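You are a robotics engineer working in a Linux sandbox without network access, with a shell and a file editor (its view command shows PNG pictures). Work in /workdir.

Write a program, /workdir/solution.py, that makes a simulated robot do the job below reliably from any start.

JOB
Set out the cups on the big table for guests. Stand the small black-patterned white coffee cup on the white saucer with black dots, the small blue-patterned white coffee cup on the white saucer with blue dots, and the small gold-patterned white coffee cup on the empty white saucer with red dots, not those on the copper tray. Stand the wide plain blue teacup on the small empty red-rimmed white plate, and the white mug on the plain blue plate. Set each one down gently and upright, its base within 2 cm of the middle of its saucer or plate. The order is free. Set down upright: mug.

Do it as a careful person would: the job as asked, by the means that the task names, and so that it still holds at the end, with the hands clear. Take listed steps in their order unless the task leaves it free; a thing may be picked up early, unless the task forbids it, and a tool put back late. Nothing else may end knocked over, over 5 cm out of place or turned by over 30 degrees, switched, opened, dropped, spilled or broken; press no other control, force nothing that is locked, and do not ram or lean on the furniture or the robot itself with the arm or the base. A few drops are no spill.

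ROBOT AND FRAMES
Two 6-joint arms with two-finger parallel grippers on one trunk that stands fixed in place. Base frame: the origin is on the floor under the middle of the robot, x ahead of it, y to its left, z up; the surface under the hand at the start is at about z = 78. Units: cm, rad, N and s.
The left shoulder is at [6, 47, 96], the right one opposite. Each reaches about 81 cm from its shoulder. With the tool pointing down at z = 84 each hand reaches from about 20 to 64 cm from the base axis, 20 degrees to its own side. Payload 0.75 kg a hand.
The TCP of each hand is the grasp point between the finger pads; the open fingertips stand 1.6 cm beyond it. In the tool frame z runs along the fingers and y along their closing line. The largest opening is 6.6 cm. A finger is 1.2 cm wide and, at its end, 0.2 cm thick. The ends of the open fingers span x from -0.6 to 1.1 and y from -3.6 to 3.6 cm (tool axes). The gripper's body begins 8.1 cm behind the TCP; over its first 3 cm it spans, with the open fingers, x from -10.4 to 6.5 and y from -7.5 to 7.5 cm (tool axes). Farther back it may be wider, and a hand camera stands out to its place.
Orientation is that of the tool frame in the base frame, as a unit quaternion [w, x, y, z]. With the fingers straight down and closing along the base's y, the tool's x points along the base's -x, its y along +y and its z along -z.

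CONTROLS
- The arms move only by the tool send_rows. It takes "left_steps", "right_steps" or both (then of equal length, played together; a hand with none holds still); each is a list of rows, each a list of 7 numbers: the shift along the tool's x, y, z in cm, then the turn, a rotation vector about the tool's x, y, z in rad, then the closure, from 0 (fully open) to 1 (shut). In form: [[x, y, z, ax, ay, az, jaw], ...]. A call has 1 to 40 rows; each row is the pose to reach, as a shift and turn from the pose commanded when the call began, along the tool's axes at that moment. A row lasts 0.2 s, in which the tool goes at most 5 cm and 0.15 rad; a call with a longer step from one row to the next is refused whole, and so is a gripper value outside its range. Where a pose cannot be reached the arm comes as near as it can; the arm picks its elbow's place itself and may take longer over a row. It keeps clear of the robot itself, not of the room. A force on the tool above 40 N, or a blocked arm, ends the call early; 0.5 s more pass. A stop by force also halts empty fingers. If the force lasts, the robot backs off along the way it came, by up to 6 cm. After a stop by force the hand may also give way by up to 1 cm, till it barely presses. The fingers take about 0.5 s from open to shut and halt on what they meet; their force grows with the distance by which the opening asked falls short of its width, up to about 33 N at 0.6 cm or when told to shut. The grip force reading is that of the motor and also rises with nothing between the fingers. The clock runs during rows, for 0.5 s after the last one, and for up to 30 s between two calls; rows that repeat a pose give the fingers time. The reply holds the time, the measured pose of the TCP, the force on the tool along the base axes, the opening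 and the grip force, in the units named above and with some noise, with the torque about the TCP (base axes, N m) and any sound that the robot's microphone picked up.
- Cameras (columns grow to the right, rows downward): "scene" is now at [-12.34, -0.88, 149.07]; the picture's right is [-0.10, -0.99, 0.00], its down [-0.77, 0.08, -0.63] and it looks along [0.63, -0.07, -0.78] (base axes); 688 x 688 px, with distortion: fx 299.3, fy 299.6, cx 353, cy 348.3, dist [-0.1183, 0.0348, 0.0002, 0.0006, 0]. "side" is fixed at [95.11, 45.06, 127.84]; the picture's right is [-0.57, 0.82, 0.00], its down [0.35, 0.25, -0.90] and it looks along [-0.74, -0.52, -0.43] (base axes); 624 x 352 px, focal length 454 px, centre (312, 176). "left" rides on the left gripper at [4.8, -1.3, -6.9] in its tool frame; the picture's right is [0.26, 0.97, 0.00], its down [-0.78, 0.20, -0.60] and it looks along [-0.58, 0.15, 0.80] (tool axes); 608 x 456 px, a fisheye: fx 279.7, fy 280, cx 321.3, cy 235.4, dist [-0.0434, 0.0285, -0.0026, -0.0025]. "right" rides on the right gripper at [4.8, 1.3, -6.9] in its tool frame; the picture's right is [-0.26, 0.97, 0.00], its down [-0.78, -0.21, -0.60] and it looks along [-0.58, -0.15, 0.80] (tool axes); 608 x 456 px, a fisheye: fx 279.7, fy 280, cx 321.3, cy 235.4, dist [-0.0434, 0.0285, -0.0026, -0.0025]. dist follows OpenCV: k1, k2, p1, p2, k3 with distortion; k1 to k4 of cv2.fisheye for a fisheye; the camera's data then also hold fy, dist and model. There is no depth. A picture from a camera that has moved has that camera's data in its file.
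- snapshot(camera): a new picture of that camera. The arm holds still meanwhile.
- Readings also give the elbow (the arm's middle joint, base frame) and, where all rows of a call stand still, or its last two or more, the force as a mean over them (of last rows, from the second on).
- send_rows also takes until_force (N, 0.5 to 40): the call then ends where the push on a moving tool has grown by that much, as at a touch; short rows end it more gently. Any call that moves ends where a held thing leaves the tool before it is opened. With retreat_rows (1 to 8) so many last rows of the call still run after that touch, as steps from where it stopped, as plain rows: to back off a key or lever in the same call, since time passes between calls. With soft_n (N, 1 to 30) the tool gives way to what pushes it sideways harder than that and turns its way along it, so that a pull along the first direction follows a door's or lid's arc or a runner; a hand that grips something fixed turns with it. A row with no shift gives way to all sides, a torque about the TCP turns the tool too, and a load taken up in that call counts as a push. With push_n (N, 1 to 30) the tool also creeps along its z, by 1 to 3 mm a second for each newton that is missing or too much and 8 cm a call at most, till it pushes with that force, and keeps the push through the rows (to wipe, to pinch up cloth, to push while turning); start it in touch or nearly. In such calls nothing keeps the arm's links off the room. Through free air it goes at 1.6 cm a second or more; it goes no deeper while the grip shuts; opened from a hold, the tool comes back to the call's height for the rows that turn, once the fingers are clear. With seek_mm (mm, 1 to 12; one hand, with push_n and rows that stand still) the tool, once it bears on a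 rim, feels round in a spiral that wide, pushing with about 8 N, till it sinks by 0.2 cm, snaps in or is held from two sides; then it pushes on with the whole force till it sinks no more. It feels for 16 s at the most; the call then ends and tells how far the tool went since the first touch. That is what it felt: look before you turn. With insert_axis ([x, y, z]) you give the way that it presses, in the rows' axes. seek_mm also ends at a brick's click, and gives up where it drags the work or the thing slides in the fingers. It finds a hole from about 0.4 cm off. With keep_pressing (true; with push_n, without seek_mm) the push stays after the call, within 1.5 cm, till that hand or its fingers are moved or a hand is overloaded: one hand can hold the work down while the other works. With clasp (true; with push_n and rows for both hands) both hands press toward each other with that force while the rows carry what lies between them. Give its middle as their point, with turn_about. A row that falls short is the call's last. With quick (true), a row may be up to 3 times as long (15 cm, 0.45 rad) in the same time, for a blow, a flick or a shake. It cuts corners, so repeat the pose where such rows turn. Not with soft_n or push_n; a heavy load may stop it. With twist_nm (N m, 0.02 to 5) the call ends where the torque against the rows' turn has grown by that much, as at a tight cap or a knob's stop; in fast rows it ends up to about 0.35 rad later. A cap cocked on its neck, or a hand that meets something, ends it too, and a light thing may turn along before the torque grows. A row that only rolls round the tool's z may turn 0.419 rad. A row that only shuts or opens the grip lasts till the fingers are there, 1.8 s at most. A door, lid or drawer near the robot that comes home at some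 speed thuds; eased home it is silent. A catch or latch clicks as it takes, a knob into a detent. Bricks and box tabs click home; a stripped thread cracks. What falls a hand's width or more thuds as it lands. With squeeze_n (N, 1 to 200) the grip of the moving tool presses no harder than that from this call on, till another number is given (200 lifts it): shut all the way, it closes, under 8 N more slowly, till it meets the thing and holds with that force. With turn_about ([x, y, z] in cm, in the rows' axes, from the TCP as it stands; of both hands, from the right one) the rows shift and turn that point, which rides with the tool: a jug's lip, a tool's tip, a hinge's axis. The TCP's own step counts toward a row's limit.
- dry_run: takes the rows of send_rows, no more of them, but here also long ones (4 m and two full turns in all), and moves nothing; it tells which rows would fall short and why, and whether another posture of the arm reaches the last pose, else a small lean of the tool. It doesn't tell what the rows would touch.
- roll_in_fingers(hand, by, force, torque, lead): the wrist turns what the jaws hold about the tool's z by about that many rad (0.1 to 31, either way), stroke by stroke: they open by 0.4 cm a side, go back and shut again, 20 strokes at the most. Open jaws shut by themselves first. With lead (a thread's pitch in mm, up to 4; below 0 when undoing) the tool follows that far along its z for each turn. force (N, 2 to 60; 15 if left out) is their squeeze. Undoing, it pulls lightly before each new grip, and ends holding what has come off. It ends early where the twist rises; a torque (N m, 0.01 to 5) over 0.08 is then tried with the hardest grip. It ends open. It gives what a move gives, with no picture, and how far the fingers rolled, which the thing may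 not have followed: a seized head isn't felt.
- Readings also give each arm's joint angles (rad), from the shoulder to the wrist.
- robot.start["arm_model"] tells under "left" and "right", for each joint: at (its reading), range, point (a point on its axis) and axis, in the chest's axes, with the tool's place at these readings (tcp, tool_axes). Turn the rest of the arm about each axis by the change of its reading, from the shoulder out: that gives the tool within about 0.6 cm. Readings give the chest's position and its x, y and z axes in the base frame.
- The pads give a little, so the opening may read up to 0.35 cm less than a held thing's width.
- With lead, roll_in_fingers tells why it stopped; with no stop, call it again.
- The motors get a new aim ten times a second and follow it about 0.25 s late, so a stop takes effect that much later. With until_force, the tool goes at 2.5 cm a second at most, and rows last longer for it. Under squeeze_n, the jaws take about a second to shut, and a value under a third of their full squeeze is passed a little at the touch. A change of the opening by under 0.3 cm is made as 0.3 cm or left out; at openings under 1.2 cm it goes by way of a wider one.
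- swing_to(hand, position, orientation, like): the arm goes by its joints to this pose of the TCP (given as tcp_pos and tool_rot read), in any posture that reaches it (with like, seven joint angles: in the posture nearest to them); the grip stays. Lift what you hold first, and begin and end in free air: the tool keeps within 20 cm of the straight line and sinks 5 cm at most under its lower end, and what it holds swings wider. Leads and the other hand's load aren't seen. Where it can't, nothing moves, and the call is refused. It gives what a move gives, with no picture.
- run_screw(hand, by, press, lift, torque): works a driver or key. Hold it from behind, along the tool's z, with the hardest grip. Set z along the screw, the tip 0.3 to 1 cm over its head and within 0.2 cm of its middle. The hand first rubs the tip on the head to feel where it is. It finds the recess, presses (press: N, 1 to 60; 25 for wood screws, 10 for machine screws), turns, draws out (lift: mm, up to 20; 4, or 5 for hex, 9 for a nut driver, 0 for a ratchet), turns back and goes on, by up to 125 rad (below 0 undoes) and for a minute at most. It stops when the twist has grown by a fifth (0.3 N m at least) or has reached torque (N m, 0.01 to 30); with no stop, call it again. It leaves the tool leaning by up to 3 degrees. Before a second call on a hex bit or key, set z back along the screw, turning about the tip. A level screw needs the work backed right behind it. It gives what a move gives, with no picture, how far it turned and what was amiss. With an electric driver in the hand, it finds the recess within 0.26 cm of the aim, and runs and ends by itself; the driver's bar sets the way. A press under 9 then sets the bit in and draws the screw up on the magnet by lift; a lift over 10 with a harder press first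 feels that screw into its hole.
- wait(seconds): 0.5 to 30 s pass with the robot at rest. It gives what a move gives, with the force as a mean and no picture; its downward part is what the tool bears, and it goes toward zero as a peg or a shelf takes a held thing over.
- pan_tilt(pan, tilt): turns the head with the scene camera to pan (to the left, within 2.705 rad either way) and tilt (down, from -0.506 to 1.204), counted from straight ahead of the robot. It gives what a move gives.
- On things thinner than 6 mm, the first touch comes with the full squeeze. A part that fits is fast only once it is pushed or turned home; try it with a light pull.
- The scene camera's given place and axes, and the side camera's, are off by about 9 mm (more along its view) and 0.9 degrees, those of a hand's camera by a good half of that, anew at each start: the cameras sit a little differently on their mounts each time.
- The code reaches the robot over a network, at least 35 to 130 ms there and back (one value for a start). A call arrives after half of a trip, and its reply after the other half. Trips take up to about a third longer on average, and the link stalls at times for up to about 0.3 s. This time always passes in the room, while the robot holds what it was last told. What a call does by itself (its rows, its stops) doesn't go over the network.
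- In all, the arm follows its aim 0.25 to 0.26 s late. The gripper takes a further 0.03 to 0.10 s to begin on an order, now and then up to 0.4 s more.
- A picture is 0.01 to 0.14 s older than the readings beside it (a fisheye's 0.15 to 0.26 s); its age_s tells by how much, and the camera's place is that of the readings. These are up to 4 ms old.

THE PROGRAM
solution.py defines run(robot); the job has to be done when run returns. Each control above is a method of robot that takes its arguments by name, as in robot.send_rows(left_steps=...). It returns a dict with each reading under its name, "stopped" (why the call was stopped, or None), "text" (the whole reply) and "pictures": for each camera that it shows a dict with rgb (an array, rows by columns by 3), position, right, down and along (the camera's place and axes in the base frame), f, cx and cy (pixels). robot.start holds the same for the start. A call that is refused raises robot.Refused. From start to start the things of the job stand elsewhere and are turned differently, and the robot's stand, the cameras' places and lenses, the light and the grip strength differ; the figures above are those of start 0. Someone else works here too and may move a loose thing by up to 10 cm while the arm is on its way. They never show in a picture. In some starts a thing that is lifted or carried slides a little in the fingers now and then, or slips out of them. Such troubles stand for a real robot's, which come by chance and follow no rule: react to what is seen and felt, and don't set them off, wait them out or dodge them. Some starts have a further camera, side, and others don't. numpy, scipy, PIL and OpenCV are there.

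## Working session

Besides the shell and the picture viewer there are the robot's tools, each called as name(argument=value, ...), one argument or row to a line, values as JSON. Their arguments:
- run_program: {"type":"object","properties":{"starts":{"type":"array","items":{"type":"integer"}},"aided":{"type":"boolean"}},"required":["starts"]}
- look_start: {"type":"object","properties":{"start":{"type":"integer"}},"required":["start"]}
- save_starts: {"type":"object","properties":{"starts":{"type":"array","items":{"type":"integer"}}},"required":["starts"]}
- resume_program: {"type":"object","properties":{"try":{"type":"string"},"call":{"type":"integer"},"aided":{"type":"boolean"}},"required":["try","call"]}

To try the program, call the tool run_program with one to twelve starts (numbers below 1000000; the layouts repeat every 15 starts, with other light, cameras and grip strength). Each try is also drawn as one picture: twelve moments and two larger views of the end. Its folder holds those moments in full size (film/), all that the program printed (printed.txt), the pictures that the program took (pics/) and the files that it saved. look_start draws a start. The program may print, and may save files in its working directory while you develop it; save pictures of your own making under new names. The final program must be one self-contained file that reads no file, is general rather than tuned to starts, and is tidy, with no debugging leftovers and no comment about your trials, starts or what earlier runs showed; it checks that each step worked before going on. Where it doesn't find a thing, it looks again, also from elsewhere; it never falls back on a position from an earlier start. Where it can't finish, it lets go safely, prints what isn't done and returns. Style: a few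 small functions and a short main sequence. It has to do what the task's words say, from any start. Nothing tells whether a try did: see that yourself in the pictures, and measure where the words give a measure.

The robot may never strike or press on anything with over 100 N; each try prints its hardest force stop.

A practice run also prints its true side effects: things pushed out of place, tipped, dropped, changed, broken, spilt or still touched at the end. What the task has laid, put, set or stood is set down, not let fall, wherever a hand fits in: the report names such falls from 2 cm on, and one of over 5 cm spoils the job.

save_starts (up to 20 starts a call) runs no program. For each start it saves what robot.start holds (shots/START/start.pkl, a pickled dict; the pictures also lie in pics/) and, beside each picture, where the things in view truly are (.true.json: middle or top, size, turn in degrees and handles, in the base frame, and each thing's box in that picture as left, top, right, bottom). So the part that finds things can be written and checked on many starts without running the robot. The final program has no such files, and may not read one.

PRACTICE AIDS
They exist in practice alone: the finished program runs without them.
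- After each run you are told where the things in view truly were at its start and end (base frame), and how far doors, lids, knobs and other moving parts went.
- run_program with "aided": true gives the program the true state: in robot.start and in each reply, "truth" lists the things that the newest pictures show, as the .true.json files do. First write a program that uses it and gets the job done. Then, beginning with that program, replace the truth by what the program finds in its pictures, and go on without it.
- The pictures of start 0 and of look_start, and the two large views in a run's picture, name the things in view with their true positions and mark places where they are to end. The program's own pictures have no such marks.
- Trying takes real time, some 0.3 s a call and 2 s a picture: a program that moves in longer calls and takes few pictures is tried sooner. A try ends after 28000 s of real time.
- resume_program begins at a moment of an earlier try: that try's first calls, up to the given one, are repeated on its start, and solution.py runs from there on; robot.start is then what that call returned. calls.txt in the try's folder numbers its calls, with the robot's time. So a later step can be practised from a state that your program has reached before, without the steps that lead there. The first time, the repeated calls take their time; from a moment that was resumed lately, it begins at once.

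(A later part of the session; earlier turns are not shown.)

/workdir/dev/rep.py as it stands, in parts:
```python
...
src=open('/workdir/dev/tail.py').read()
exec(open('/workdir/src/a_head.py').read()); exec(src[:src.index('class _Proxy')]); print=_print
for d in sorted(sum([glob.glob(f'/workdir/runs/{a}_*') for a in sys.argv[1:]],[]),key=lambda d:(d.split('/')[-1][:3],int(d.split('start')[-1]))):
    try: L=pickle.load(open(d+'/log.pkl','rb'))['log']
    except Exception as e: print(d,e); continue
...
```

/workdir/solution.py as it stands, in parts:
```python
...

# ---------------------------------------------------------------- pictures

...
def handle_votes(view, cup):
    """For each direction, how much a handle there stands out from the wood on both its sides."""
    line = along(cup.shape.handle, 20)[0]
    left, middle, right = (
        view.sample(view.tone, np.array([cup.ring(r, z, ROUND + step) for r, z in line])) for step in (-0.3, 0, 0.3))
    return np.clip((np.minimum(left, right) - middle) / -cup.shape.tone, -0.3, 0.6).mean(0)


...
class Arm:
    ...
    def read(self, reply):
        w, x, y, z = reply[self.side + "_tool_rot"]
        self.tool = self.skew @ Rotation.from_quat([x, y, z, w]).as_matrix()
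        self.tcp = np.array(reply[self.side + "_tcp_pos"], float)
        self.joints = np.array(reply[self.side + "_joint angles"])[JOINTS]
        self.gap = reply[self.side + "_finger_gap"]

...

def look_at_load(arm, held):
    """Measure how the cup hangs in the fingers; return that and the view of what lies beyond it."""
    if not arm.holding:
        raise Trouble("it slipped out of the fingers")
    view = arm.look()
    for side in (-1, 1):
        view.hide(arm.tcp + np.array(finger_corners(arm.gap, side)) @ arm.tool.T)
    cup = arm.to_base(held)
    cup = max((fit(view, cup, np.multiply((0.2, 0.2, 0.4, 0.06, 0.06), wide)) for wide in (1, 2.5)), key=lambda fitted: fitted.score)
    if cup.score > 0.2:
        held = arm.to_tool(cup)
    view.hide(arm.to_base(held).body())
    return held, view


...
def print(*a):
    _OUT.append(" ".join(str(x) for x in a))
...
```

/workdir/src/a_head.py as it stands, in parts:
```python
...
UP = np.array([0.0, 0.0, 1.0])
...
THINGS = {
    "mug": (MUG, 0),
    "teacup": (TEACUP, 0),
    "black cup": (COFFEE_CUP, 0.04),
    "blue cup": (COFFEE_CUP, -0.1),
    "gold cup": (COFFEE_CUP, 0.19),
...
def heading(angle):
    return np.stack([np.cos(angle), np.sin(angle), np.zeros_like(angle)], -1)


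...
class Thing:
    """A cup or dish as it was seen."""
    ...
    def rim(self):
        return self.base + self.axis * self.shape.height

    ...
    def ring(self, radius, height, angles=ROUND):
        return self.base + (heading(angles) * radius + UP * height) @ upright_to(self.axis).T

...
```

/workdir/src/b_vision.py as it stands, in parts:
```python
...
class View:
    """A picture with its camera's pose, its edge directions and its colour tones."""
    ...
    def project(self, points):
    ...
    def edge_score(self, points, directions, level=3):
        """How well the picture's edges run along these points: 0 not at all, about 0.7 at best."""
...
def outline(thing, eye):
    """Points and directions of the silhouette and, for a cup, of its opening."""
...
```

View /workdir/runs/009_start1/film.png

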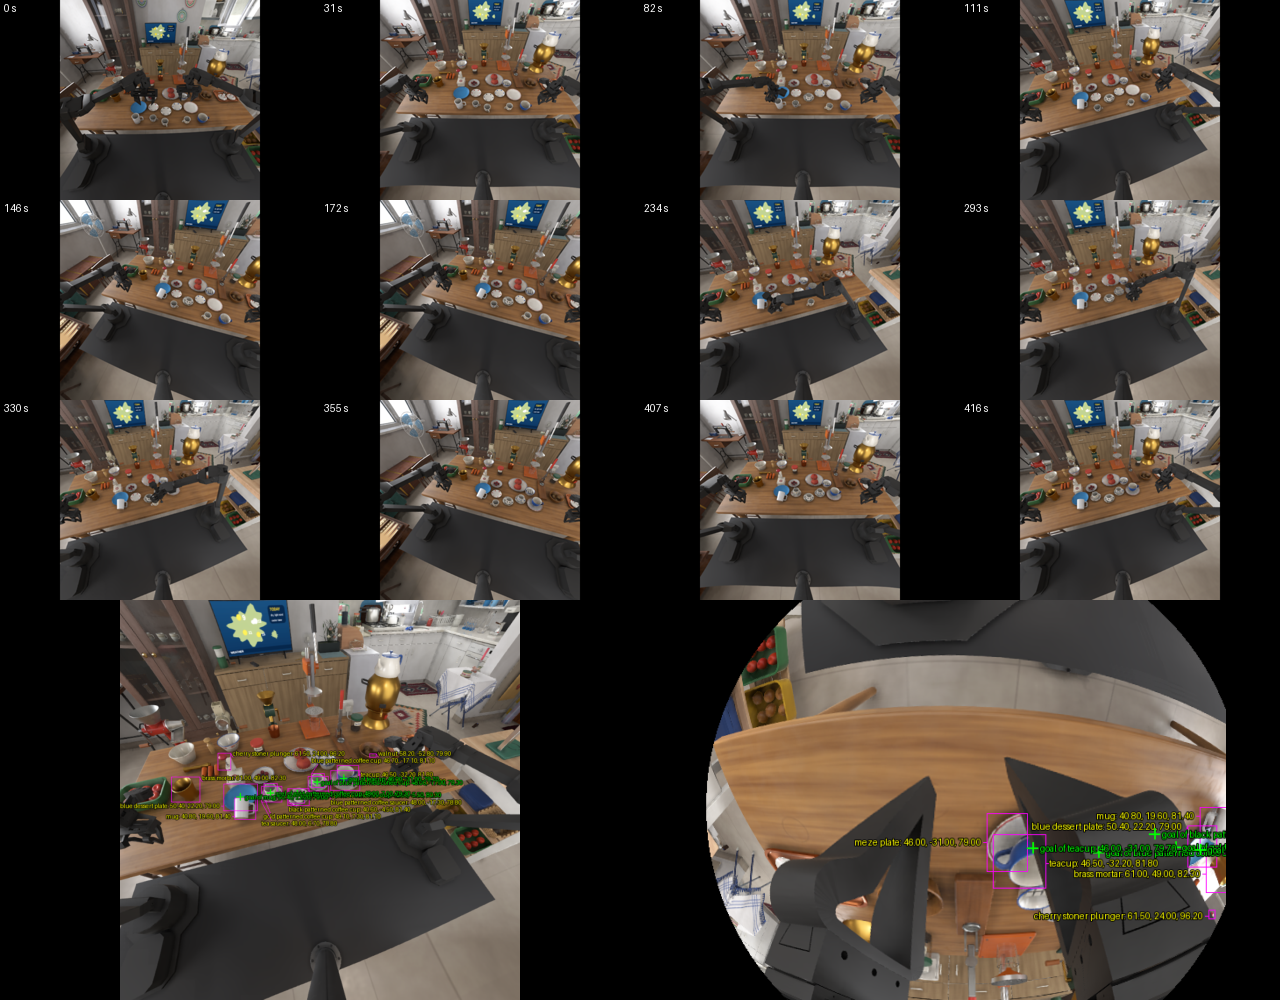

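```bash
cd /workdir && for s in 4 5 6; do echo "== $s"; grep -v "map err\|pinch cost\|^mount\|^skew\|   way" runs/009_start$s/out.txt | sed 's/| scores.*| set/set/' | cut -c1-150 | head -$([ $s = 4 ] && echo 52 || echo 17); done
```

```text
== 4
survey #4 missing - set {}
survey #12 missing - set {}
PLAN black cup [25.93  5.71 78.  ] left yaw -90 lean 10 -> dish [38.88  4.67 78.  ]
   track #14 black cup 0.60 shift [ 0.21 -0.2   0.42] err [ 0.4  -0.27  0.42] tilt 0/0
   load #23 0.60 gap 0.42 slide [-0.21  0.61  0.22] turn 4 [26.25  5.41 81.85] tilt 4 err [ 0.2  -0.51 -0.26] tilt 4/7
   load #26 0.48 gap 0.42 slide [ 0.01 -0.04 -0.03] turn 1 [38.88  4.66 82.18] tilt 1 err [ 0.32 -0.33 -0.12] tilt 1/3
   track #26 black-dotted saucer 0.76 shift [ 0.3  -0.14  0.1 ] err [ 0.48 -0.08  0.1 ] tilt 0/0
   set #31 [ 0.62 -0.34 -0.06]
survey #36 missing - set {'black cup': 0.7}
PLAN mug [29.81 34.46 78.  ] left yaw -90 lean 1 -> dish [43.11 32.25 78.  ]
   track #38 mug 0.41 shift [ 0.24 -0.65  0.09] err [ 0.34 -0.09  0.04] tilt 0/0
   load #45 0.49 gap 0.45 slide [-0.98  1.3   1.84] turn 29 [32.39 38.94 81.33] tilt 28 err [ 1.24  3.21 -1.33] tilt 28/1
   load #48 0.46 gap 0.45 slide [0.18 1.28 0.59] turn 13 [42.31 31.43 81.47] tilt 14 err [ 2.15 -1.64 -4.61] tilt 14/26
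   track #48 blue plate 0.59 shift [-0.01 -0.27 -0.03] err [ 0.11 -0.02  0.02] tilt 0/0
   load #50 0.53 gap 0.45 slide [-0.27  0.42  0.38] turn 3 [43.75 32.37 81.55] tilt 3 err [ 3.39 -1.11 -4.4 ] tilt 3/25
   track #50 blue plate 0.39 shift [-0.11  0.13 -0.2 ] err [-0.    0.11 -0.18] tilt 0/0
mug: it found nothing to stand on; putting it aside
   load #59 0.55 gap 0.45 slide [ 0.1  -0.32 -0.38] turn 4 [39.07 34.71 81.41] tilt 23 err [-0.07 -0.31 -0.36] tilt 23/23
   load #62 0.51 gap 0.45 slide [-0.26  0.18  0.54] turn 1 [27.74 29.9  81.9 ] tilt 1 err [ 0.2  -0.37 -0.25] tilt 1/1
   set #67 [-0.06 -0.1  -0.23]
survey #72 missing - set {'black cup': 0.7}
PLAN mug [27.35 30.81 78.  ] left yaw 15 lean 1 -> dish [43.03 32.25 78.  ]
   track #74 mug 0.48 shift [ 0.06 -0.62 -0.28] err [ 0.18 -0.11 -0.33] tilt 0/0
   load #82 0.49 gap 0.63 slide [-0.14 -0.08 -0.25] turn 1 [27.54 30.13 82.39] tilt 1 err [ 0.07 -0.09 -0.16] tilt 1/1
   load #85 0.54 gap 0.63 slide [ 0.    0.06 -0.06] turn 0 [43.18 32.34 82.1 ] tilt 1 err [ 0.21 -0.23  0.05] tilt 1/2
   track #85 blue plate 0.80 shift [ 0.4  -0.13 -0.01] err [0.43 0.13 0.04] tilt 0/0
   set #89 [ 0.54 -0.11  0.04]
survey #94 missing - set {'black cup': 0.7, 'mug': 0.7}
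PLAN teacup [ 24.94 -19.35  78.  ] right yaw 60 lean 7 -> dish [ 40.94 -21.02  78.  ]
   track #96 teacup 0.60 shift [-0.01  0.41  0.58] err [ 0.03 -0.14  0.58] tilt 0/0
   TRUTH moved teacup (array([ 24.9, -18.8,  78. ]), -90.0, 0) -> (array([ 26.97, -25.12,  78.  ]), -80.0, 0)
   TRUTH moved teacup (array([ 26.97, -25.12,  78.  ]), -80.0, 0) -> (array([ 28.1 , -28.12,  78.  ]), -81.0, 0)
teacup: the fingers missed it
survey #106 missing - set {'black cup': 0.7, 'mug': 0.7}
PLAN teacup [ 28.29 -28.57  78.  ] right yaw 90 lean 7 -> dish [ 40.92 -21.02  78.  ]
   track #108 teacup 0.57 shift [-0.04  0.54  0.45] err [0.16 0.09 0.45] tilt 0/0
   load #115 0.60 gap 0.36 slide [0.3  0.05 0.16] turn 3 [ 28.16 -28.07  82.03] tilt 3 err [ 0.09 -0.1   0.33] tilt 3/2
   load #118 0.50 gap 0.36 slide [ 0.   -0.08  0.09] turn 1 [ 40.76 -21.04  82.04] tilt 1 err [ 0.08 -0.16  0.14] tilt 1/3
   track #118 red-rimmed plate 0.62 shift [ 0.74  0.46 -0.3 ] err [ 0.66  0.45 -0.25] tilt 0/0
   set #122 [0.82 0.63 0.15]
survey #127 missing - set {'black cup': 0.7, 'mug': 0.7, 'teacup': 1.3}
PLAN blue cup [25.22 18.94 78.  ] left yaw -59 lean 30 -> dish [42.87 -7.06 78.  ]
   track #129 blue cup 0.55 shift [0.4  0.05 0.31] err [0.6  0.27 0.31] tilt 0/0
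   load #137 0.48 gap 0.42 slide [0.5  0.55 0.53] turn 4 [26.24 18.85 81.73] tilt 4 err [ 0.46  0.03 -0.37] tilt 4/5
   TRUTH moved black cup (array([39.71,  4.26, 78.5 ]), -147.0, 0) -> (array([40.53,  3.65, 78.5 ]), -92.0, 0)
   load #140 0.37 gap 0.42 slide [ 0.01  0.06 -0.05] turn 2 [42.71 -6.91 82.01] tilt 1 err [ 0.14 -0.27 -0.09] tilt 1/4
   track #140 blue-dotted saucer 0.74 shift [0.19 0.01 0.29] err [0.06 0.25 0.29] tilt 0/0
   set #145 [ 0.42 -0.41  0.02]
survey #150 missing - set {'black cup': 2.1, 'mug': 0.7, 'teacup': 1.3, 'blue cup': 0.8}
PLAN black cup [40.65  3.92 78.5 ] left yaw -75 lean 10 -> dish [38.73  4.67 78.  ]
   track #152 black cup 0.54 shift [-0.03 -0.23  0.42] err [0.09 0.04 0.42] tilt 0/0
   load #160 0.38 gap 0.18 slide [0.16 0.36 0.22] turn 2 [40.33  4.16 81.67] tilt 2 err [-0.21 -0.09  0.06] tilt 2/1
== 5
survey #4 missing - set {}
survey #12 missing - set {}
PLAN black cup [31.96  3.59 78.  ] left yaw -105 lean 10 -> dish [42.35  5.05 78.  ]
   track #14 black cup 0.61 shift [0.37 0.14 0.39] err [0.11 0.44 0.39] tilt 0/0
   load #23 0.56 gap 0.36 slide [-0.23 -0.15  0.44] turn 1 [32.24  3.49 81.88] tilt 1 err [ 0.16  0.25 -0.12] tilt 1/5
   load #26 0.44 gap 0.36 slide [ 0.07 -0.3  -0.4 ] turn 5 [42.33  5.04 82.56] tilt 4 err [0.01 0.34 0.16] tilt 4/4
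   track #26 black-dotted saucer 0.76 shift [0.58 0.23 0.19] err [-0.07  0.58  0.19] tilt 0/0
   set #30 [0.83 0.08 0.19]
survey #35 missing - set {'black cup': 0.5}
PLAN mug [24.74 38.04 78.  ] left yaw -90 lean 1 -> dish [42.11 31.45 78.  ]
   track #37 mug 0.52 shift [ 0.38  0.56 -0.16] err [ 0.12  0.09 -0.21] tilt 0/0
   load #44 0.62 gap 0.65 slide [-0.09 -0.12 -0.19] turn 1 [25.17 38.51 82.49] tilt 1 err [0.11 0.09 0.23] tilt 1/2
   STOP call 45 stopped in row 1 (left hand): the held thing left the tool; the commanded pose is now the measured one
mug: stopped in row 1 (left hand): the held thing left the tool; the commanded pose is now the measured one
survey #50 missing - set {'black cup': 0.5}
PLAN mug [23.18 38.47 78.  ] left yaw -90 lean 1 -> dish [42.11 31.45 78.  ]
   track #52 mug 0.52 shift [ 0.41  0.48 -0.23] err [ 0.19  0.06 -0.28] tilt 0/0
== 6
survey #4 missing - set {}
survey #12 missing - set {}
PLAN black cup [30.77 -1.26 78.  ] right yaw 15 lean 20 -> dish [44.73 -0.79 78.  ]
   track #14 black cup 0.62 shift [-0.13 -0.51  0.19] err [-0.01 -0.01  0.19] tilt 0/0
   load #24 0.55 gap 0.61 slide [0.08 0.14 0.78] turn 5 [31.24 -1.34 81.78] tilt 5 err [ 0.38 -0.16 -0.63] tilt 5/2
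   load #27 0.37 gap 0.61 slide [-0.16 -0.09 -0.05] turn 13 [45.95 -0.33 82.39] tilt 13 err [ 0.77  0.45 -0.27] tilt 13/4
   track #27 black-dotted saucer 0.74 shift [ 0.47 -0.43  0.3 ] err [ 0.   -0.43  0.3 ] tilt 0/0
black cup: its place can't be reached with this grip; putting it aside
   load #28 0.36 gap 0.61 slide [0.04 0.19 0.66] turn 5 [44.74 -0.73 82.3 ] tilt 1 err [ 0.08  0.2  -0.3 ] tilt 1/4
   load #31 0.51 gap 0.61 slide [ 0.12  0.32 -0.44] turn 5 [33.65  1.87 82.49] tilt 5 err [-0.04  0.04  0.08] tilt 5/4
   set #35 [-0.01  0.18  0.4 ]
survey #40 missing - set {}
PLAN black cup [32.98  2.15 78.  ] right yaw 60 lean 20 -> dish [44.73 -0.8  78.  ]
   track #42 black cup 0.60 shift [ 0.03 -0.32  0.3 ] err [-0.14 -0.11  0.3 ] tilt 0/0
   load #51 0.49 gap 0.43 slide [0.08 0.21 0.94] turn 6 [33.39  2.45 81.33] tilt 6 err [ 0.33  0.22 -0.78] tilt 6/4
   load #54 0.39 gap 0.43 slide [ 0.07  0.15 -0.32] turn 3 [44.86 -0.85 82.36] tilt 3 err [ 0.01  0.2  -0.24] tilt 3/5
   track #54 black-dotted saucer 0.75 shift [ 0.49 -0.44  0.28] err [ 0.02 -0.44  0.28] tilt 0/0
```

```bash
cd /workdir && ls runs/009_start4/pics | head -20 | tr '\n' ' '; cat > dev/replay.py <<'E'
"""replay a logged run with its own solution.py and collect the hand looks: python dev/replay.py RUN_DIR..."""
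import sys,pickle,os,glob,numpy as np
from PIL import Image
class Fake:
    class Refused(Exception): pass
    def __init__(s,d):
        s.d=d; L=pickle.load(open(d+'/log.pkl','rb')); s.start=L['start']; s.log=L['log']; s.i=0
    def __getattr__(s,k):
        def call(**kw):
            kk,_,r=s.log[s.i]; s.i+=1; assert kk==k,(kk,k,s.i)
            r=dict(r); r['pictures']={c:dict(p,rgb=np.array(Image.open(f'{s.d}/pics/{s.i:03d}_{c}.png').convert('RGB'))) for c,p in r.get('pictures',{}).items()}
            return r
        return call
def collect(d):
    G={}; exec(open(d+'/solution.py').read(),G); fake=Fake(d); out=[]; state={}
    th=lambda t:None if t is None else dict(shape=[n for n in G['THINGS'] if G['THINGS'][n][0]==t.shape][0],base=t.base.copy(),axis=t.axis.copy(),score=t.score,votes=t.handle_votes.copy())
    look=G['Arm'].look
    def look2(arm):
        v=look(arm); out.append(dict(run=d,call=fake.i,side=arm.side,lens={k:x for k,x in v.lens.items() if k!='rgb'},position=v.position.copy(),axes=v.axes.copy(),tcp=arm.tcp.copy(),tool=arm.tool.copy(),gap=arm.gap,jaw=arm.jaw,truth=dict(G['_TRUE']),raw=fake.log[fake.i-1][2].get('truth'),name=state.get('name'),grasp=state.get('grasp'))); return v
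    G['Arm'].look=look2
    def hook(n,f):
        g=G[n]
        def h(*a,**k):
            r=g(*a,**k); f(r,*a); return r
        G[n]=h
    hook('plan',lambda r,arms,table,n:state.update(name=n))
    hook('pick',lambda r,*a:state.update(grasp=th(r[0])))
    hook('look_at_load',lambda r,arm,h:out[-1].update(prior=th(h),held=th(r[0])))
    hook('track',lambda r,v,t,*a:out[-1].update(track=(th(t),th(r))))
    cwd=os.getcwd(); os.chdir('/tmp'); G['_print']=lambda *a:None
    try: G['run'](fake)
    except Exception as e: print(d,'replay ended',repr(e))
    os.chdir(cwd); pickle.dump(out,open(d+'/looks.pkl','wb'))
if __name__=='__main__':
    for d in sys.argv[1:]: collect(os.path.abspath(d))
E
export OMP_NUM_THREADS=1 OPENBLAS_NUM_THREADS=1; time (ls -d runs/008* runs/009* | xargs -P2 -n1 python3 dev/replay.py)
```

```text
000_left.json 000_left.png 000_right.json 000_right.png 000_scene.json 000_scene.png 000_side.json 000_side.png 005_scene.json 005_scene.png 008_left.json 008_left.png 012_right.json 012_right.png 016_scene.json 016_scene.png 019_left.json 019_left.png 030_left.json 030_left.png /workdir/runs/008_start0 replay ended FileNotFoundError(2, 'No such file or directory')
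/workdir/runs/009_start1 replay ended FileNotFoundError(2, 'No such file or directory')
/workdir/runs/009_start2 replay ended FileNotFoundError(2, 'No such file or directory')
/workdir/runs/009_start3 replay ended FileNotFoundError(2, 'No such file or directory')
/workdir/runs/009_start4 replay ended FileNotFoundError(2, 'No such file or directory')
/workdir/runs/009_start5 replay ended FileNotFoundError(2, 'No such file or directory')
/workdir/runs/009_start6 replay ended FileNotFoundError(2, 'No such file or directory')
/workdir/runs/009_start7 replay ended FileNotFoundError(2, 'No such file or directory')
/workdir/runs/009_start8 replay ended FileNotFoundError(2, 'No such file or directory')
real	0m2.730s
user	0m4.327s
sys	0m0.479s
```

```bash
cd /workdir && head -14 runs/009_start4/calls.txt | cut -c1-120; python3 - <<'E'
s=open('dev/replay.py').read()
s=s.replace("s.i=0\n","s.i=0; s.files=sorted(f for f in glob.glob(d+'/pics/*.png') if not os.path.basename(f).startswith('000'))\n")
s=s.replace("np.array(Image.open(f'{s.d}/pics/{s.i:03d}_{c}.png').convert('RGB'))","s.load(c)")
s=s.replace("    def __getattr__(s,k):","    def load(s,c):\n        s.file=s.files.pop(0); assert s.file.endswith(c+'.png'); return np.array(Image.open(s.file).convert('RGB'))\n    def __getattr__(s,k):")
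s=s.replace("dict(run=d,","dict(run=d,file=fake.file,")
open('dev/replay.py','w').write(s)
E
export OMP_NUM_THREADS=1 OPENBLAS_NUM_THREADS=1; time (ls -d runs/008* runs/009* | xargs -P2 -n1 python3 dev/replay.py)
```

```text
1 3.0 s send_rows
2 7.0 s send_rows
3 8.1 s pan_tilt
4 8.2 s snapshot
5 14.7 s send_rows
6 14.7 s snapshot
7 21.2 s send_rows
8 24.8 s send_rows
9 24.9 s snapshot
10 30.4 s send_rows
11 31.4 s pan_tilt
12 31.5 s snapshot
13 39.2 s send_rows
14 39.2 s snapshot
real	4m11.681s
user	7m5.393s
sys	0m31.838s
```

```bash
cd /workdir && cat > dev/ds.py <<'E'
import pickle,glob,numpy as np
from PIL import Image
exec(open('/workdir/src/a_head.py').read()+open('/workdir/src/b_vision.py').read())
np.set_printoptions(precision=2,suppress=True,linewidth=200)
def looks(pat='*'): return sum([pickle.load(open(f,'rb')) for f in sorted(glob.glob(f'/workdir/runs/{pat}/looks.pkl'))],[])
def view_of(l):
    v=View(dict(l['lens'],rgb=np.array(Image.open(l['file']).convert('RGB')))); v.position=l['position']; v.axes=l['axes']; return v
def thing(d): return Thing(THINGS[d['shape']][0],d['base'],d['axis'],d['score'],0,d['votes'])
def to_base(l,t): return replace(t,base=l['tcp']+l['tool']@t.base,axis=l['tool']@t.axis)
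def draw(v,im,pts,col,r=1):
    for p in v.project(pts): cv2.circle(im,(int(p[0]*8),int(p[1]*8)),r*8,col,-1,shift=3)
def tag(l): return l['run'].split('/')[-1].replace('_start','s')+'#%d'%l['call']
E
cat > /tmp/v.py <<'E'
exec(open('/workdir/dev/ds.py').read())
L=[l for l in looks() if 'held' in l]; print(len(L))
tiles=[]
for l in L:
    c=to_base(l,thing(l['held'])); T=l['truth'][l['name']]
    bad=abs(np.degrees(c.tilt)-T[2])>6
    if bad and len(tiles)<9 or (len(tiles)>=9 and len(tiles)<12 and l['name']!='mug'):
        v=view_of(l); im=v.lens['rgb'].copy(); draw(v,im,outline(c,v.position)[0],(255,0,0)); draw(v,im,outline(to_base(l,thing(l['prior'])),v.position)[0],(0,255,0))
        cv2.putText(im,tag(l)+' %.0f/%d'%(np.degrees(c.tilt),T[2]),(150,25),0,0.7,(255,255,0),2); tiles.append(im[:380])
cv2.imwrite('/workdir/pics/m4.png',np.vstack([np.hstack(tiles[k:k+3]) for k in range(0,len(tiles)//3*3,3)])[...,::-1])
E
python3 /tmp/v.py
```

```text
123
```

View /workdir/pics/m4.png

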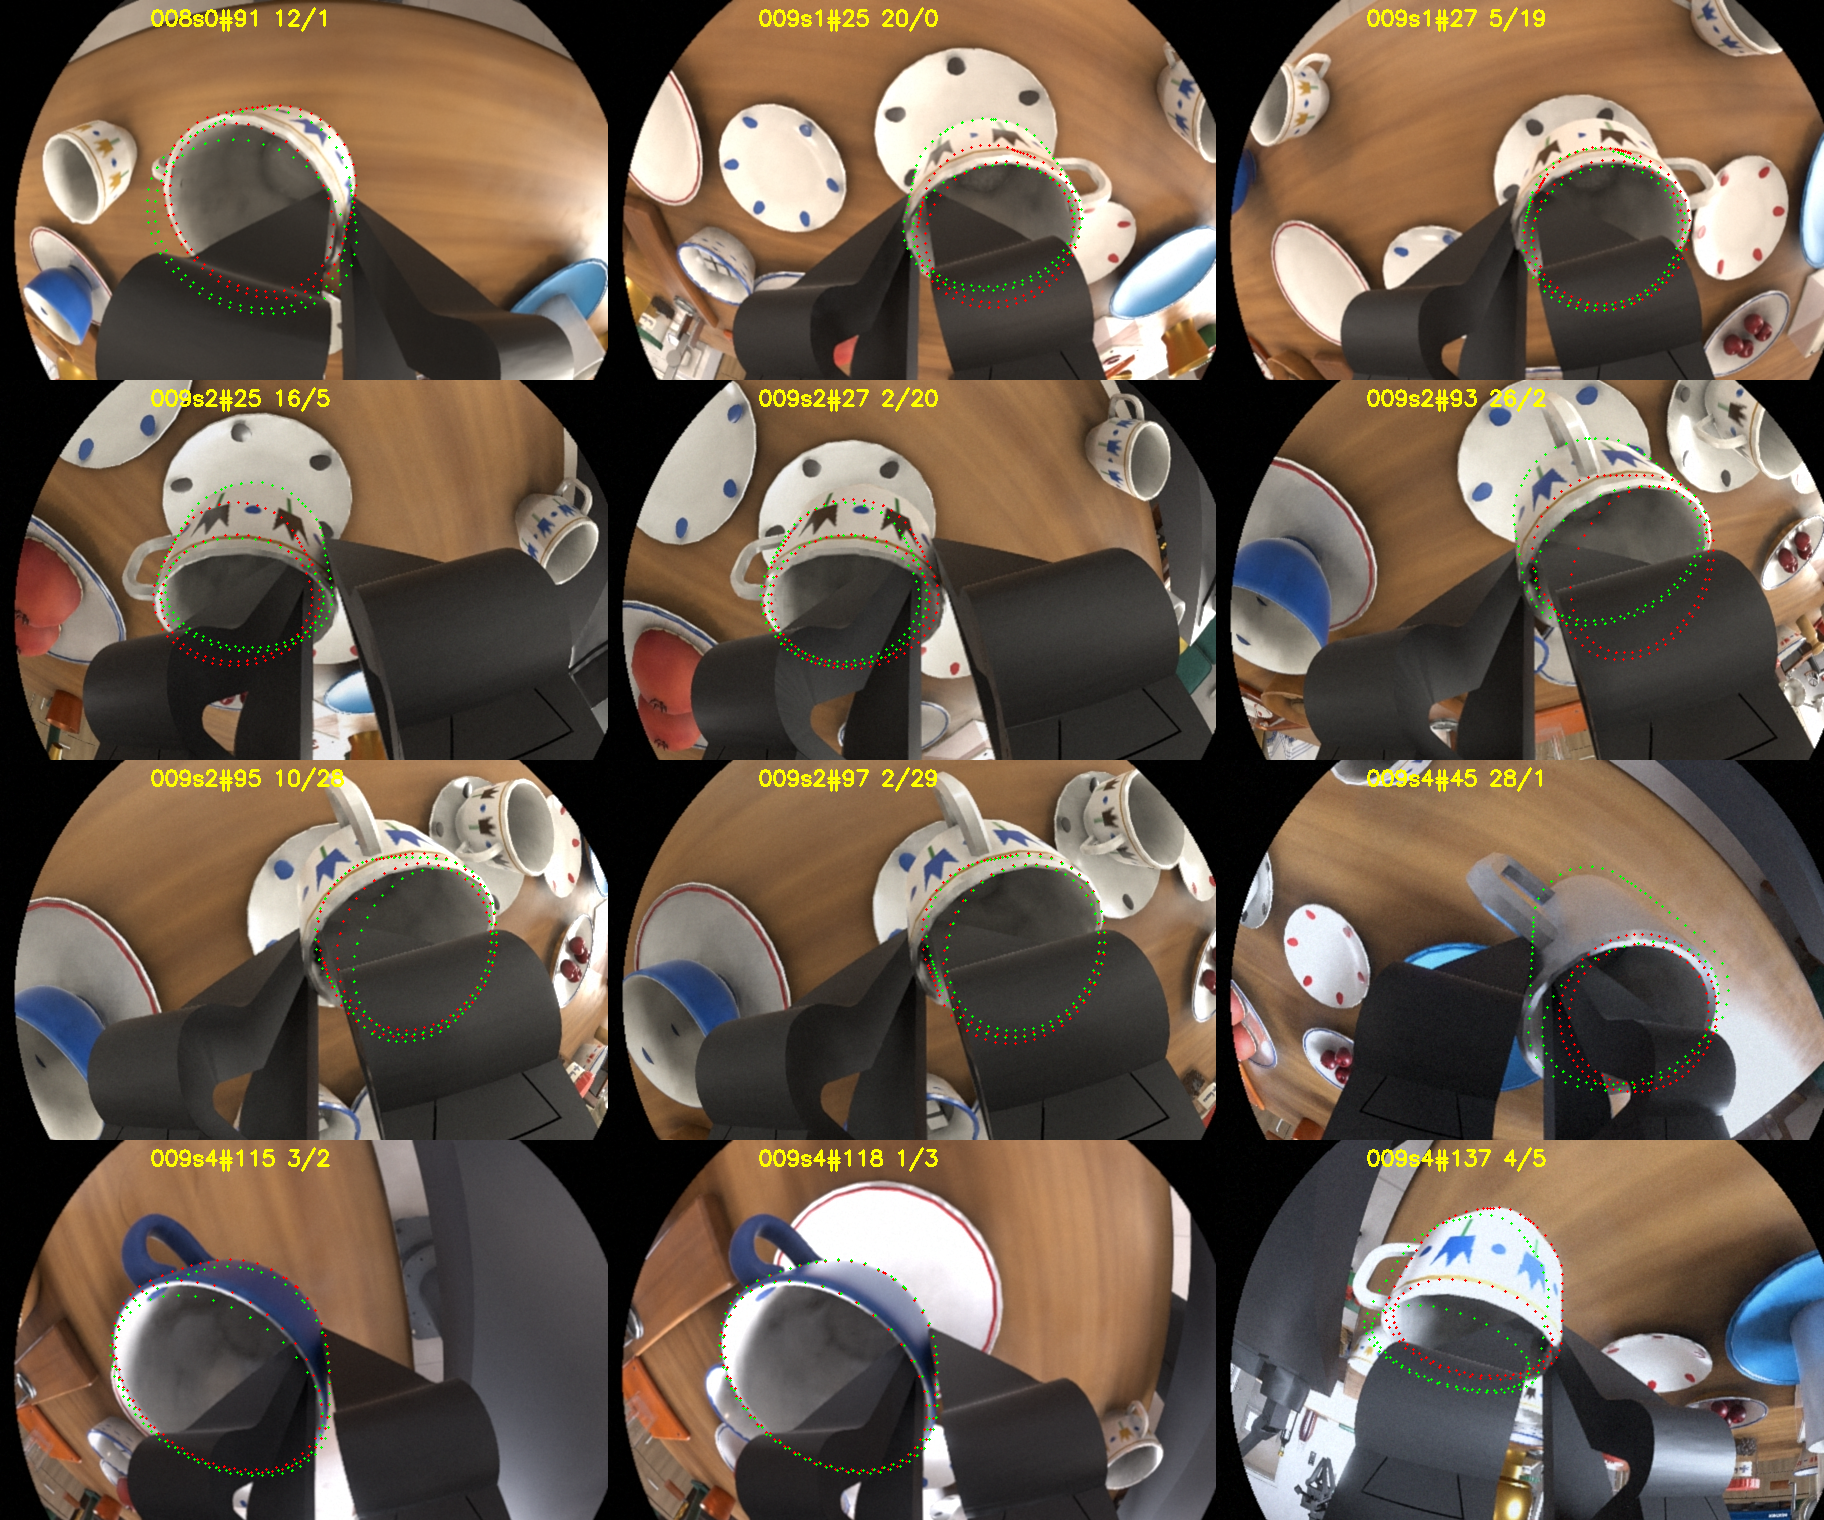

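```bash
cd /workdir && cat > /tmp/g.py <<'E'
exec(open('/workdir/dev/ds.py').read())
L=[l for l in looks() if 'track' in l and l['track'][1]]
from collections import defaultdict
G=defaultdict(list)
for l in L:
    t=thing(l['track'][1]); G[t.shape].append((l,t))
for sh,items in G.items():
    items=items[:16]
    dz=[t.base[2]-78 for l,t in items]; print(items[0][0]['track'][1]['shape'],len(items),'dz',np.mean(dz),np.std(dz))
    rs=np.arange(-1.2,0.5,0.05); acc=[];acc2=[];acc3=[]
    for l,t in items:
        v=view_of(l)
        # same rays, but scaled so that the base is at the true height
        h=v.position[2]; k=(h-78-sh.height)/(h-t.rim[2]); rim=v.position+(t.rim-v.position)*k; t=replace(t,base=rim-UP*sh.height)
        tw=v.position-t.base; a0=np.arctan2(tw[1],tw[0])
        def sc(r,z,ang):
            return v.edge_score(t.ring(r,z,ang),heading(ang+np.pi/2))
        acc.append([sc(sh.radius+r,sh.height,a0+np.linspace(-1.3,1.3,40)) for r in rs])
        acc2.append([sc(sh.radius+r,sh.height,a0+np.pi+np.linspace(-1.7,1.7,40)) for r in rs])
    print(' r   ',(sh.radius+rs)); print(' near',np.mean(acc,0)); print(' far ',np.mean(acc2,0))
E
python3 /tmp/g.py
cat > /tmp/s.py <<'E'
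exec(open('/workdir/dev/ds.py').read())
L=[l for l in looks() if 'held' in l]; prev=None
for l in L:
    T=l['truth'][l['name']]; c=T[0]+UP*THINGS[l['name']][0].height/2; rel=(c-l['tcp'])@l['tool']
    g=thing(l['grasp']); key=(l['run'],tuple(g.base)); ref=prev[1] if prev and prev[0]==key else g.base+g.axis*g.shape.height/2
    if np.linalg.norm(rel-ref)>0.9 or T[2]>7: print(tag(l),l['name'],'first' if not(prev and prev[0]==key) else 'later',rel-ref,'tilt',T[2],'gap',l['gap'])
    prev=(key,rel)
E
python3 /tmp/s.py
```

```text
black cup 16 dz 0.24146397029243527 0.23458451532916608
 r    [1.65 1.7  1.75 1.8  1.85 1.9  1.95 2.   2.05 2.1  2.15 2.2  2.25 2.3  2.35 2.4  2.45 2.5  2.55 2.6  2.65 2.7  2.75 2.8  2.85 2.9  2.95 3.   3.05 3.1  3.15 3.2  3.25 3.3 ]
 near [-0.   -0.   -0.   -0.01 -0.    0.    0.    0.01  0.02  0.03  0.04  0.05  0.06  0.08  0.09  0.1   0.12  0.21  0.38  0.53  0.59  0.54  0.45  0.47  0.53  0.55  0.5   0.42  0.34  0.25  0.2   0.16  0.13
  0.12]
 far  [ 0.14  0.14  0.15  0.16  0.16  0.16  0.17  0.17  0.17  0.17  0.17  0.17  0.17  0.16  0.15  0.13  0.13  0.18  0.26  0.33  0.37  0.38  0.44  0.56  0.63  0.64  0.58  0.45  0.3   0.17  0.08  0.01 -0.01
 -0.02]
black-dotted saucer 16 dz 0.2534367606816046 0.42849018494152646
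 r    [3.85 3.9  3.95 4.   4.05 4.1  4.15 4.2  4.25 4.3  4.35 4.4  4.45 4.5  4.55 4.6  4.65 4.7  4.75 4.8  4.85 4.9  4.95 5.   5.05 5.1  5.15 5.2  5.25 5.3  5.35 5.4  5.45 5.5 ]
 near [ 0.01 -0.01 -0.02 -0.04 -0.05 -0.05 -0.05 -0.05 -0.05 -0.05 -0.05 -0.04 -0.02 -0.01 -0.    0.01  0.02  0.02  0.03  0.07  0.14  0.2   0.29  0.37  0.4   0.4   0.39  0.38  0.35  0.32  0.29  0.27  0.23
  0.19]
 far  [-0.05 -0.06 -0.06 -0.06 -0.06 -0.06 -0.06 -0.06 -0.05 -0.05 -0.05 -0.05 -0.05 -0.05 -0.04 -0.04 -0.03 -0.02 -0.01  0.01  0.03  0.07  0.09  0.11  0.13  0.15  0.14  0.12  0.1   0.08  0.06  0.04  0.03
  0.02]
mug 11 dz -0.13734515464664618 0.13013537387741278
 r    [2.   2.05 2.1  2.15 2.2  2.25 2.3  2.35 2.4  2.45 2.5  2.55 2.6  2.65 2.7  2.75 2.8  2.85 2.9  2.95 3.   3.05 3.1  3.15 3.2  3.25 3.3  3.35 3.4  3.45 3.5  3.55 3.6  3.65]
 near [-0.03 -0.02 -0.01 -0.    0.    0.01  0.02  0.02  0.03  0.04  0.04  0.07  0.11  0.22  0.43  0.54  0.54  0.46  0.39  0.37  0.32  0.27  0.31  0.39  0.44  0.4   0.3   0.19  0.12  0.08  0.07  0.06  0.06
  0.05]
 far  [ 0.09  0.08  0.08  0.08  0.07  0.07  0.07  0.06  0.06  0.05  0.04  0.03  0.03  0.08  0.16  0.21  0.19  0.13  0.09  0.15  0.24  0.32  0.41  0.48  0.49  0.42  0.3   0.17  0.05  0.   -0.02 -0.02 -0.03
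 -0.03]
blue plate 11 dz -0.1762398100749478 0.15936204239148605
 r    [7.05 7.1  7.15 7.2  7.25 7.3  7.35 7.4  7.45 7.5  7.55 7.6  7.65 7.7  7.75 7.8  7.85 7.9  7.95 8.   8.05 8.1  8.15 8.2  8.25 8.3  8.35 8.4  8.45 8.5  8.55 8.6  8.65 8.7 ]
 near [0.03 0.04 0.05 0.07 0.08 0.09 0.1  0.1  0.12 0.18 0.27 0.32 0.33 0.35 0.37 0.35 0.33 0.38 0.5  0.58 0.63 0.67 0.68 0.64 0.56 0.46 0.36 0.27 0.2  0.15 0.11 0.09 0.07 0.06]
 far  [-0.02 -0.02 -0.01  0.    0.01  0.02  0.02  0.02  0.02  0.02  0.03  0.03  0.04  0.05  0.06  0.07  0.09  0.11  0.14  0.15  0.17  0.18  0.18  0.18  0.16  0.13  0.1   0.07  0.05  0.04  0.03  0.02  0.02
  0.01]
teacup 11 dz 0.5012694925692952 0.23862604690120248
 r    [3.1  3.15 3.2  3.25 3.3  3.35 3.4  3.45 3.5  3.55 3.6  3.65 3.7  3.75 3.8  3.85 3.9  3.95 4.   4.05 4.1  4.15 4.2  4.25 4.3  4.35 4.4  4.45 4.5  4.55 4.6  4.65 4.7  4.75]
 near [0.02 0.03 0.04 0.05 0.06 0.08 0.08 0.09 0.1  0.11 0.12 0.14 0.15 0.17 0.17 0.17 0.17 0.2  0.27 0.38 0.48 0.57 0.62 0.65 0.64 0.65 0.68 0.68 0.63 0.55 0.44 0.34 0.25 0.2 ]
 far  [0.06 0.06 0.07 0.07 0.07 0.07 0.07 0.07 0.08 0.08 0.08 0.07 0.06 0.05 0.04 0.04 0.05 0.08 0.12 0.19 0.28 0.37 0.43 0.46 0.48 0.51 0.53 0.51 0.45 0.35 0.25 0.15 0.09 0.05]
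red-rimmed plate 12 dz -0.9719941361302725 0.4348679926037292
 r    [6.3  6.35 6.4  6.45 6.5  6.55 6.6  6.65 6.7  6.75 6.8  6.85 6.9  6.95 7.   7.05 7.1  7.15 7.2  7.25 7.3  7.35 7.4  7.45 7.5  7.55 7.6  7.65 7.7  7.75 7.8  7.85 7.9  7.95]
 near [0.01 0.03 0.07 0.1  0.14 0.17 0.21 0.27 0.36 0.44 0.48 0.49 0.48 0.5  0.54 0.54 0.52 0.51 0.51 0.52 0.52 0.5  0.46 0.42 0.37 0.3  0.25 0.2  0.18 0.17 0.15 0.12 0.1  0.08]
 far  [-0.08 -0.08 -0.07 -0.07 -0.07 -0.07 -0.06 -0.05 -0.04 -0.03 -0.02 -0.02 -0.02 -0.02 -0.02 -0.02 -0.02 -0.03 -0.03 -0.03 -0.02 -0.02 -0.02 -0.03 -0.04 -0.04 -0.05 -0.06 -0.06 -0.06 -0.06 -0.06 -0.06
 -0.06]
008s0#22 black cup first [0.4  0.82 0.05] tilt 2 gap 0.48
008s0#65 teacup first [-0.85  0.49  0.36] tilt 2 gap 0.34
008s0#93 blue cup later [ 0.16 -0.23 -0.22] tilt 11 gap 0.17
008s0#115 blue cup first [ 0.19  0.91 -0.21] tilt 0 gap 0.63
008s0#143 gold cup later [-0.62  0.49  0.66] tilt 1 gap 0.44
009s1#27 black cup later [0.12 0.03 0.01] tilt 19 gap 0.38
009s1#46 mug first [ 0.13 -0.48  3.7 ] tilt 7 gap 0.33
009s1#126 blue cup later [-0.03  0.01 -0.01] tilt 8 gap 0.45
009s2#27 black cup later [-0.07 -0.2   0.11] tilt 20 gap 0.61
009s2#67 teacup first [ 0.24 -0.39  1.09] tilt 2 gap 0.37
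009s2#90 blue cup first [ 0.84 -0.6   0.57] tilt 2 gap 0.31
009s2#95 blue cup later [ 0.17 -0.09 -0.17] tilt 28 gap 0.31
009s2#97 blue cup later [-0.17 -0.01 -0.14] tilt 29 gap 0.31
009s2#118 gold cup first [0.04 1.59 0.06] tilt 2 gap 0.65
009s3#113 gold cup later [-0.29  0.62  0.78] tilt 0 gap 0.51
009s4#48 mug later [ 0.61 -0.29 -0.85] tilt 26 gap 0.45
009s4#50 mug later [-0.02  0.17  0.36] tilt 25 gap 0.45
009s4#59 mug later [ 0.09  0.01 -0.08] tilt 23 gap 0.45
009s4#164 black cup later [ 0.1  -0.14 -0.17] tilt 21 gap 0.18
009s7#90 blue cup first [-0.09  0.96  0.43] tilt 5 gap 0.73
009s8#22 black cup first [-0.18 -1.19  0.45] tilt 3 gap 0.54
009s8#25 black cup later [ 0.65  0.82 -0.54] tilt 3 gap 0.54
009s8#85 blue cup first [ 0.29 -1.29  0.14] tilt 5 gap 0.27
009s8#130 gold cup first [-0.51 -0.7   0.52] tilt 2 gap 0.65
009s8#133 gold cup later [ 0.57 -0.39 -0.84] tilt 1 gap 0.65
```

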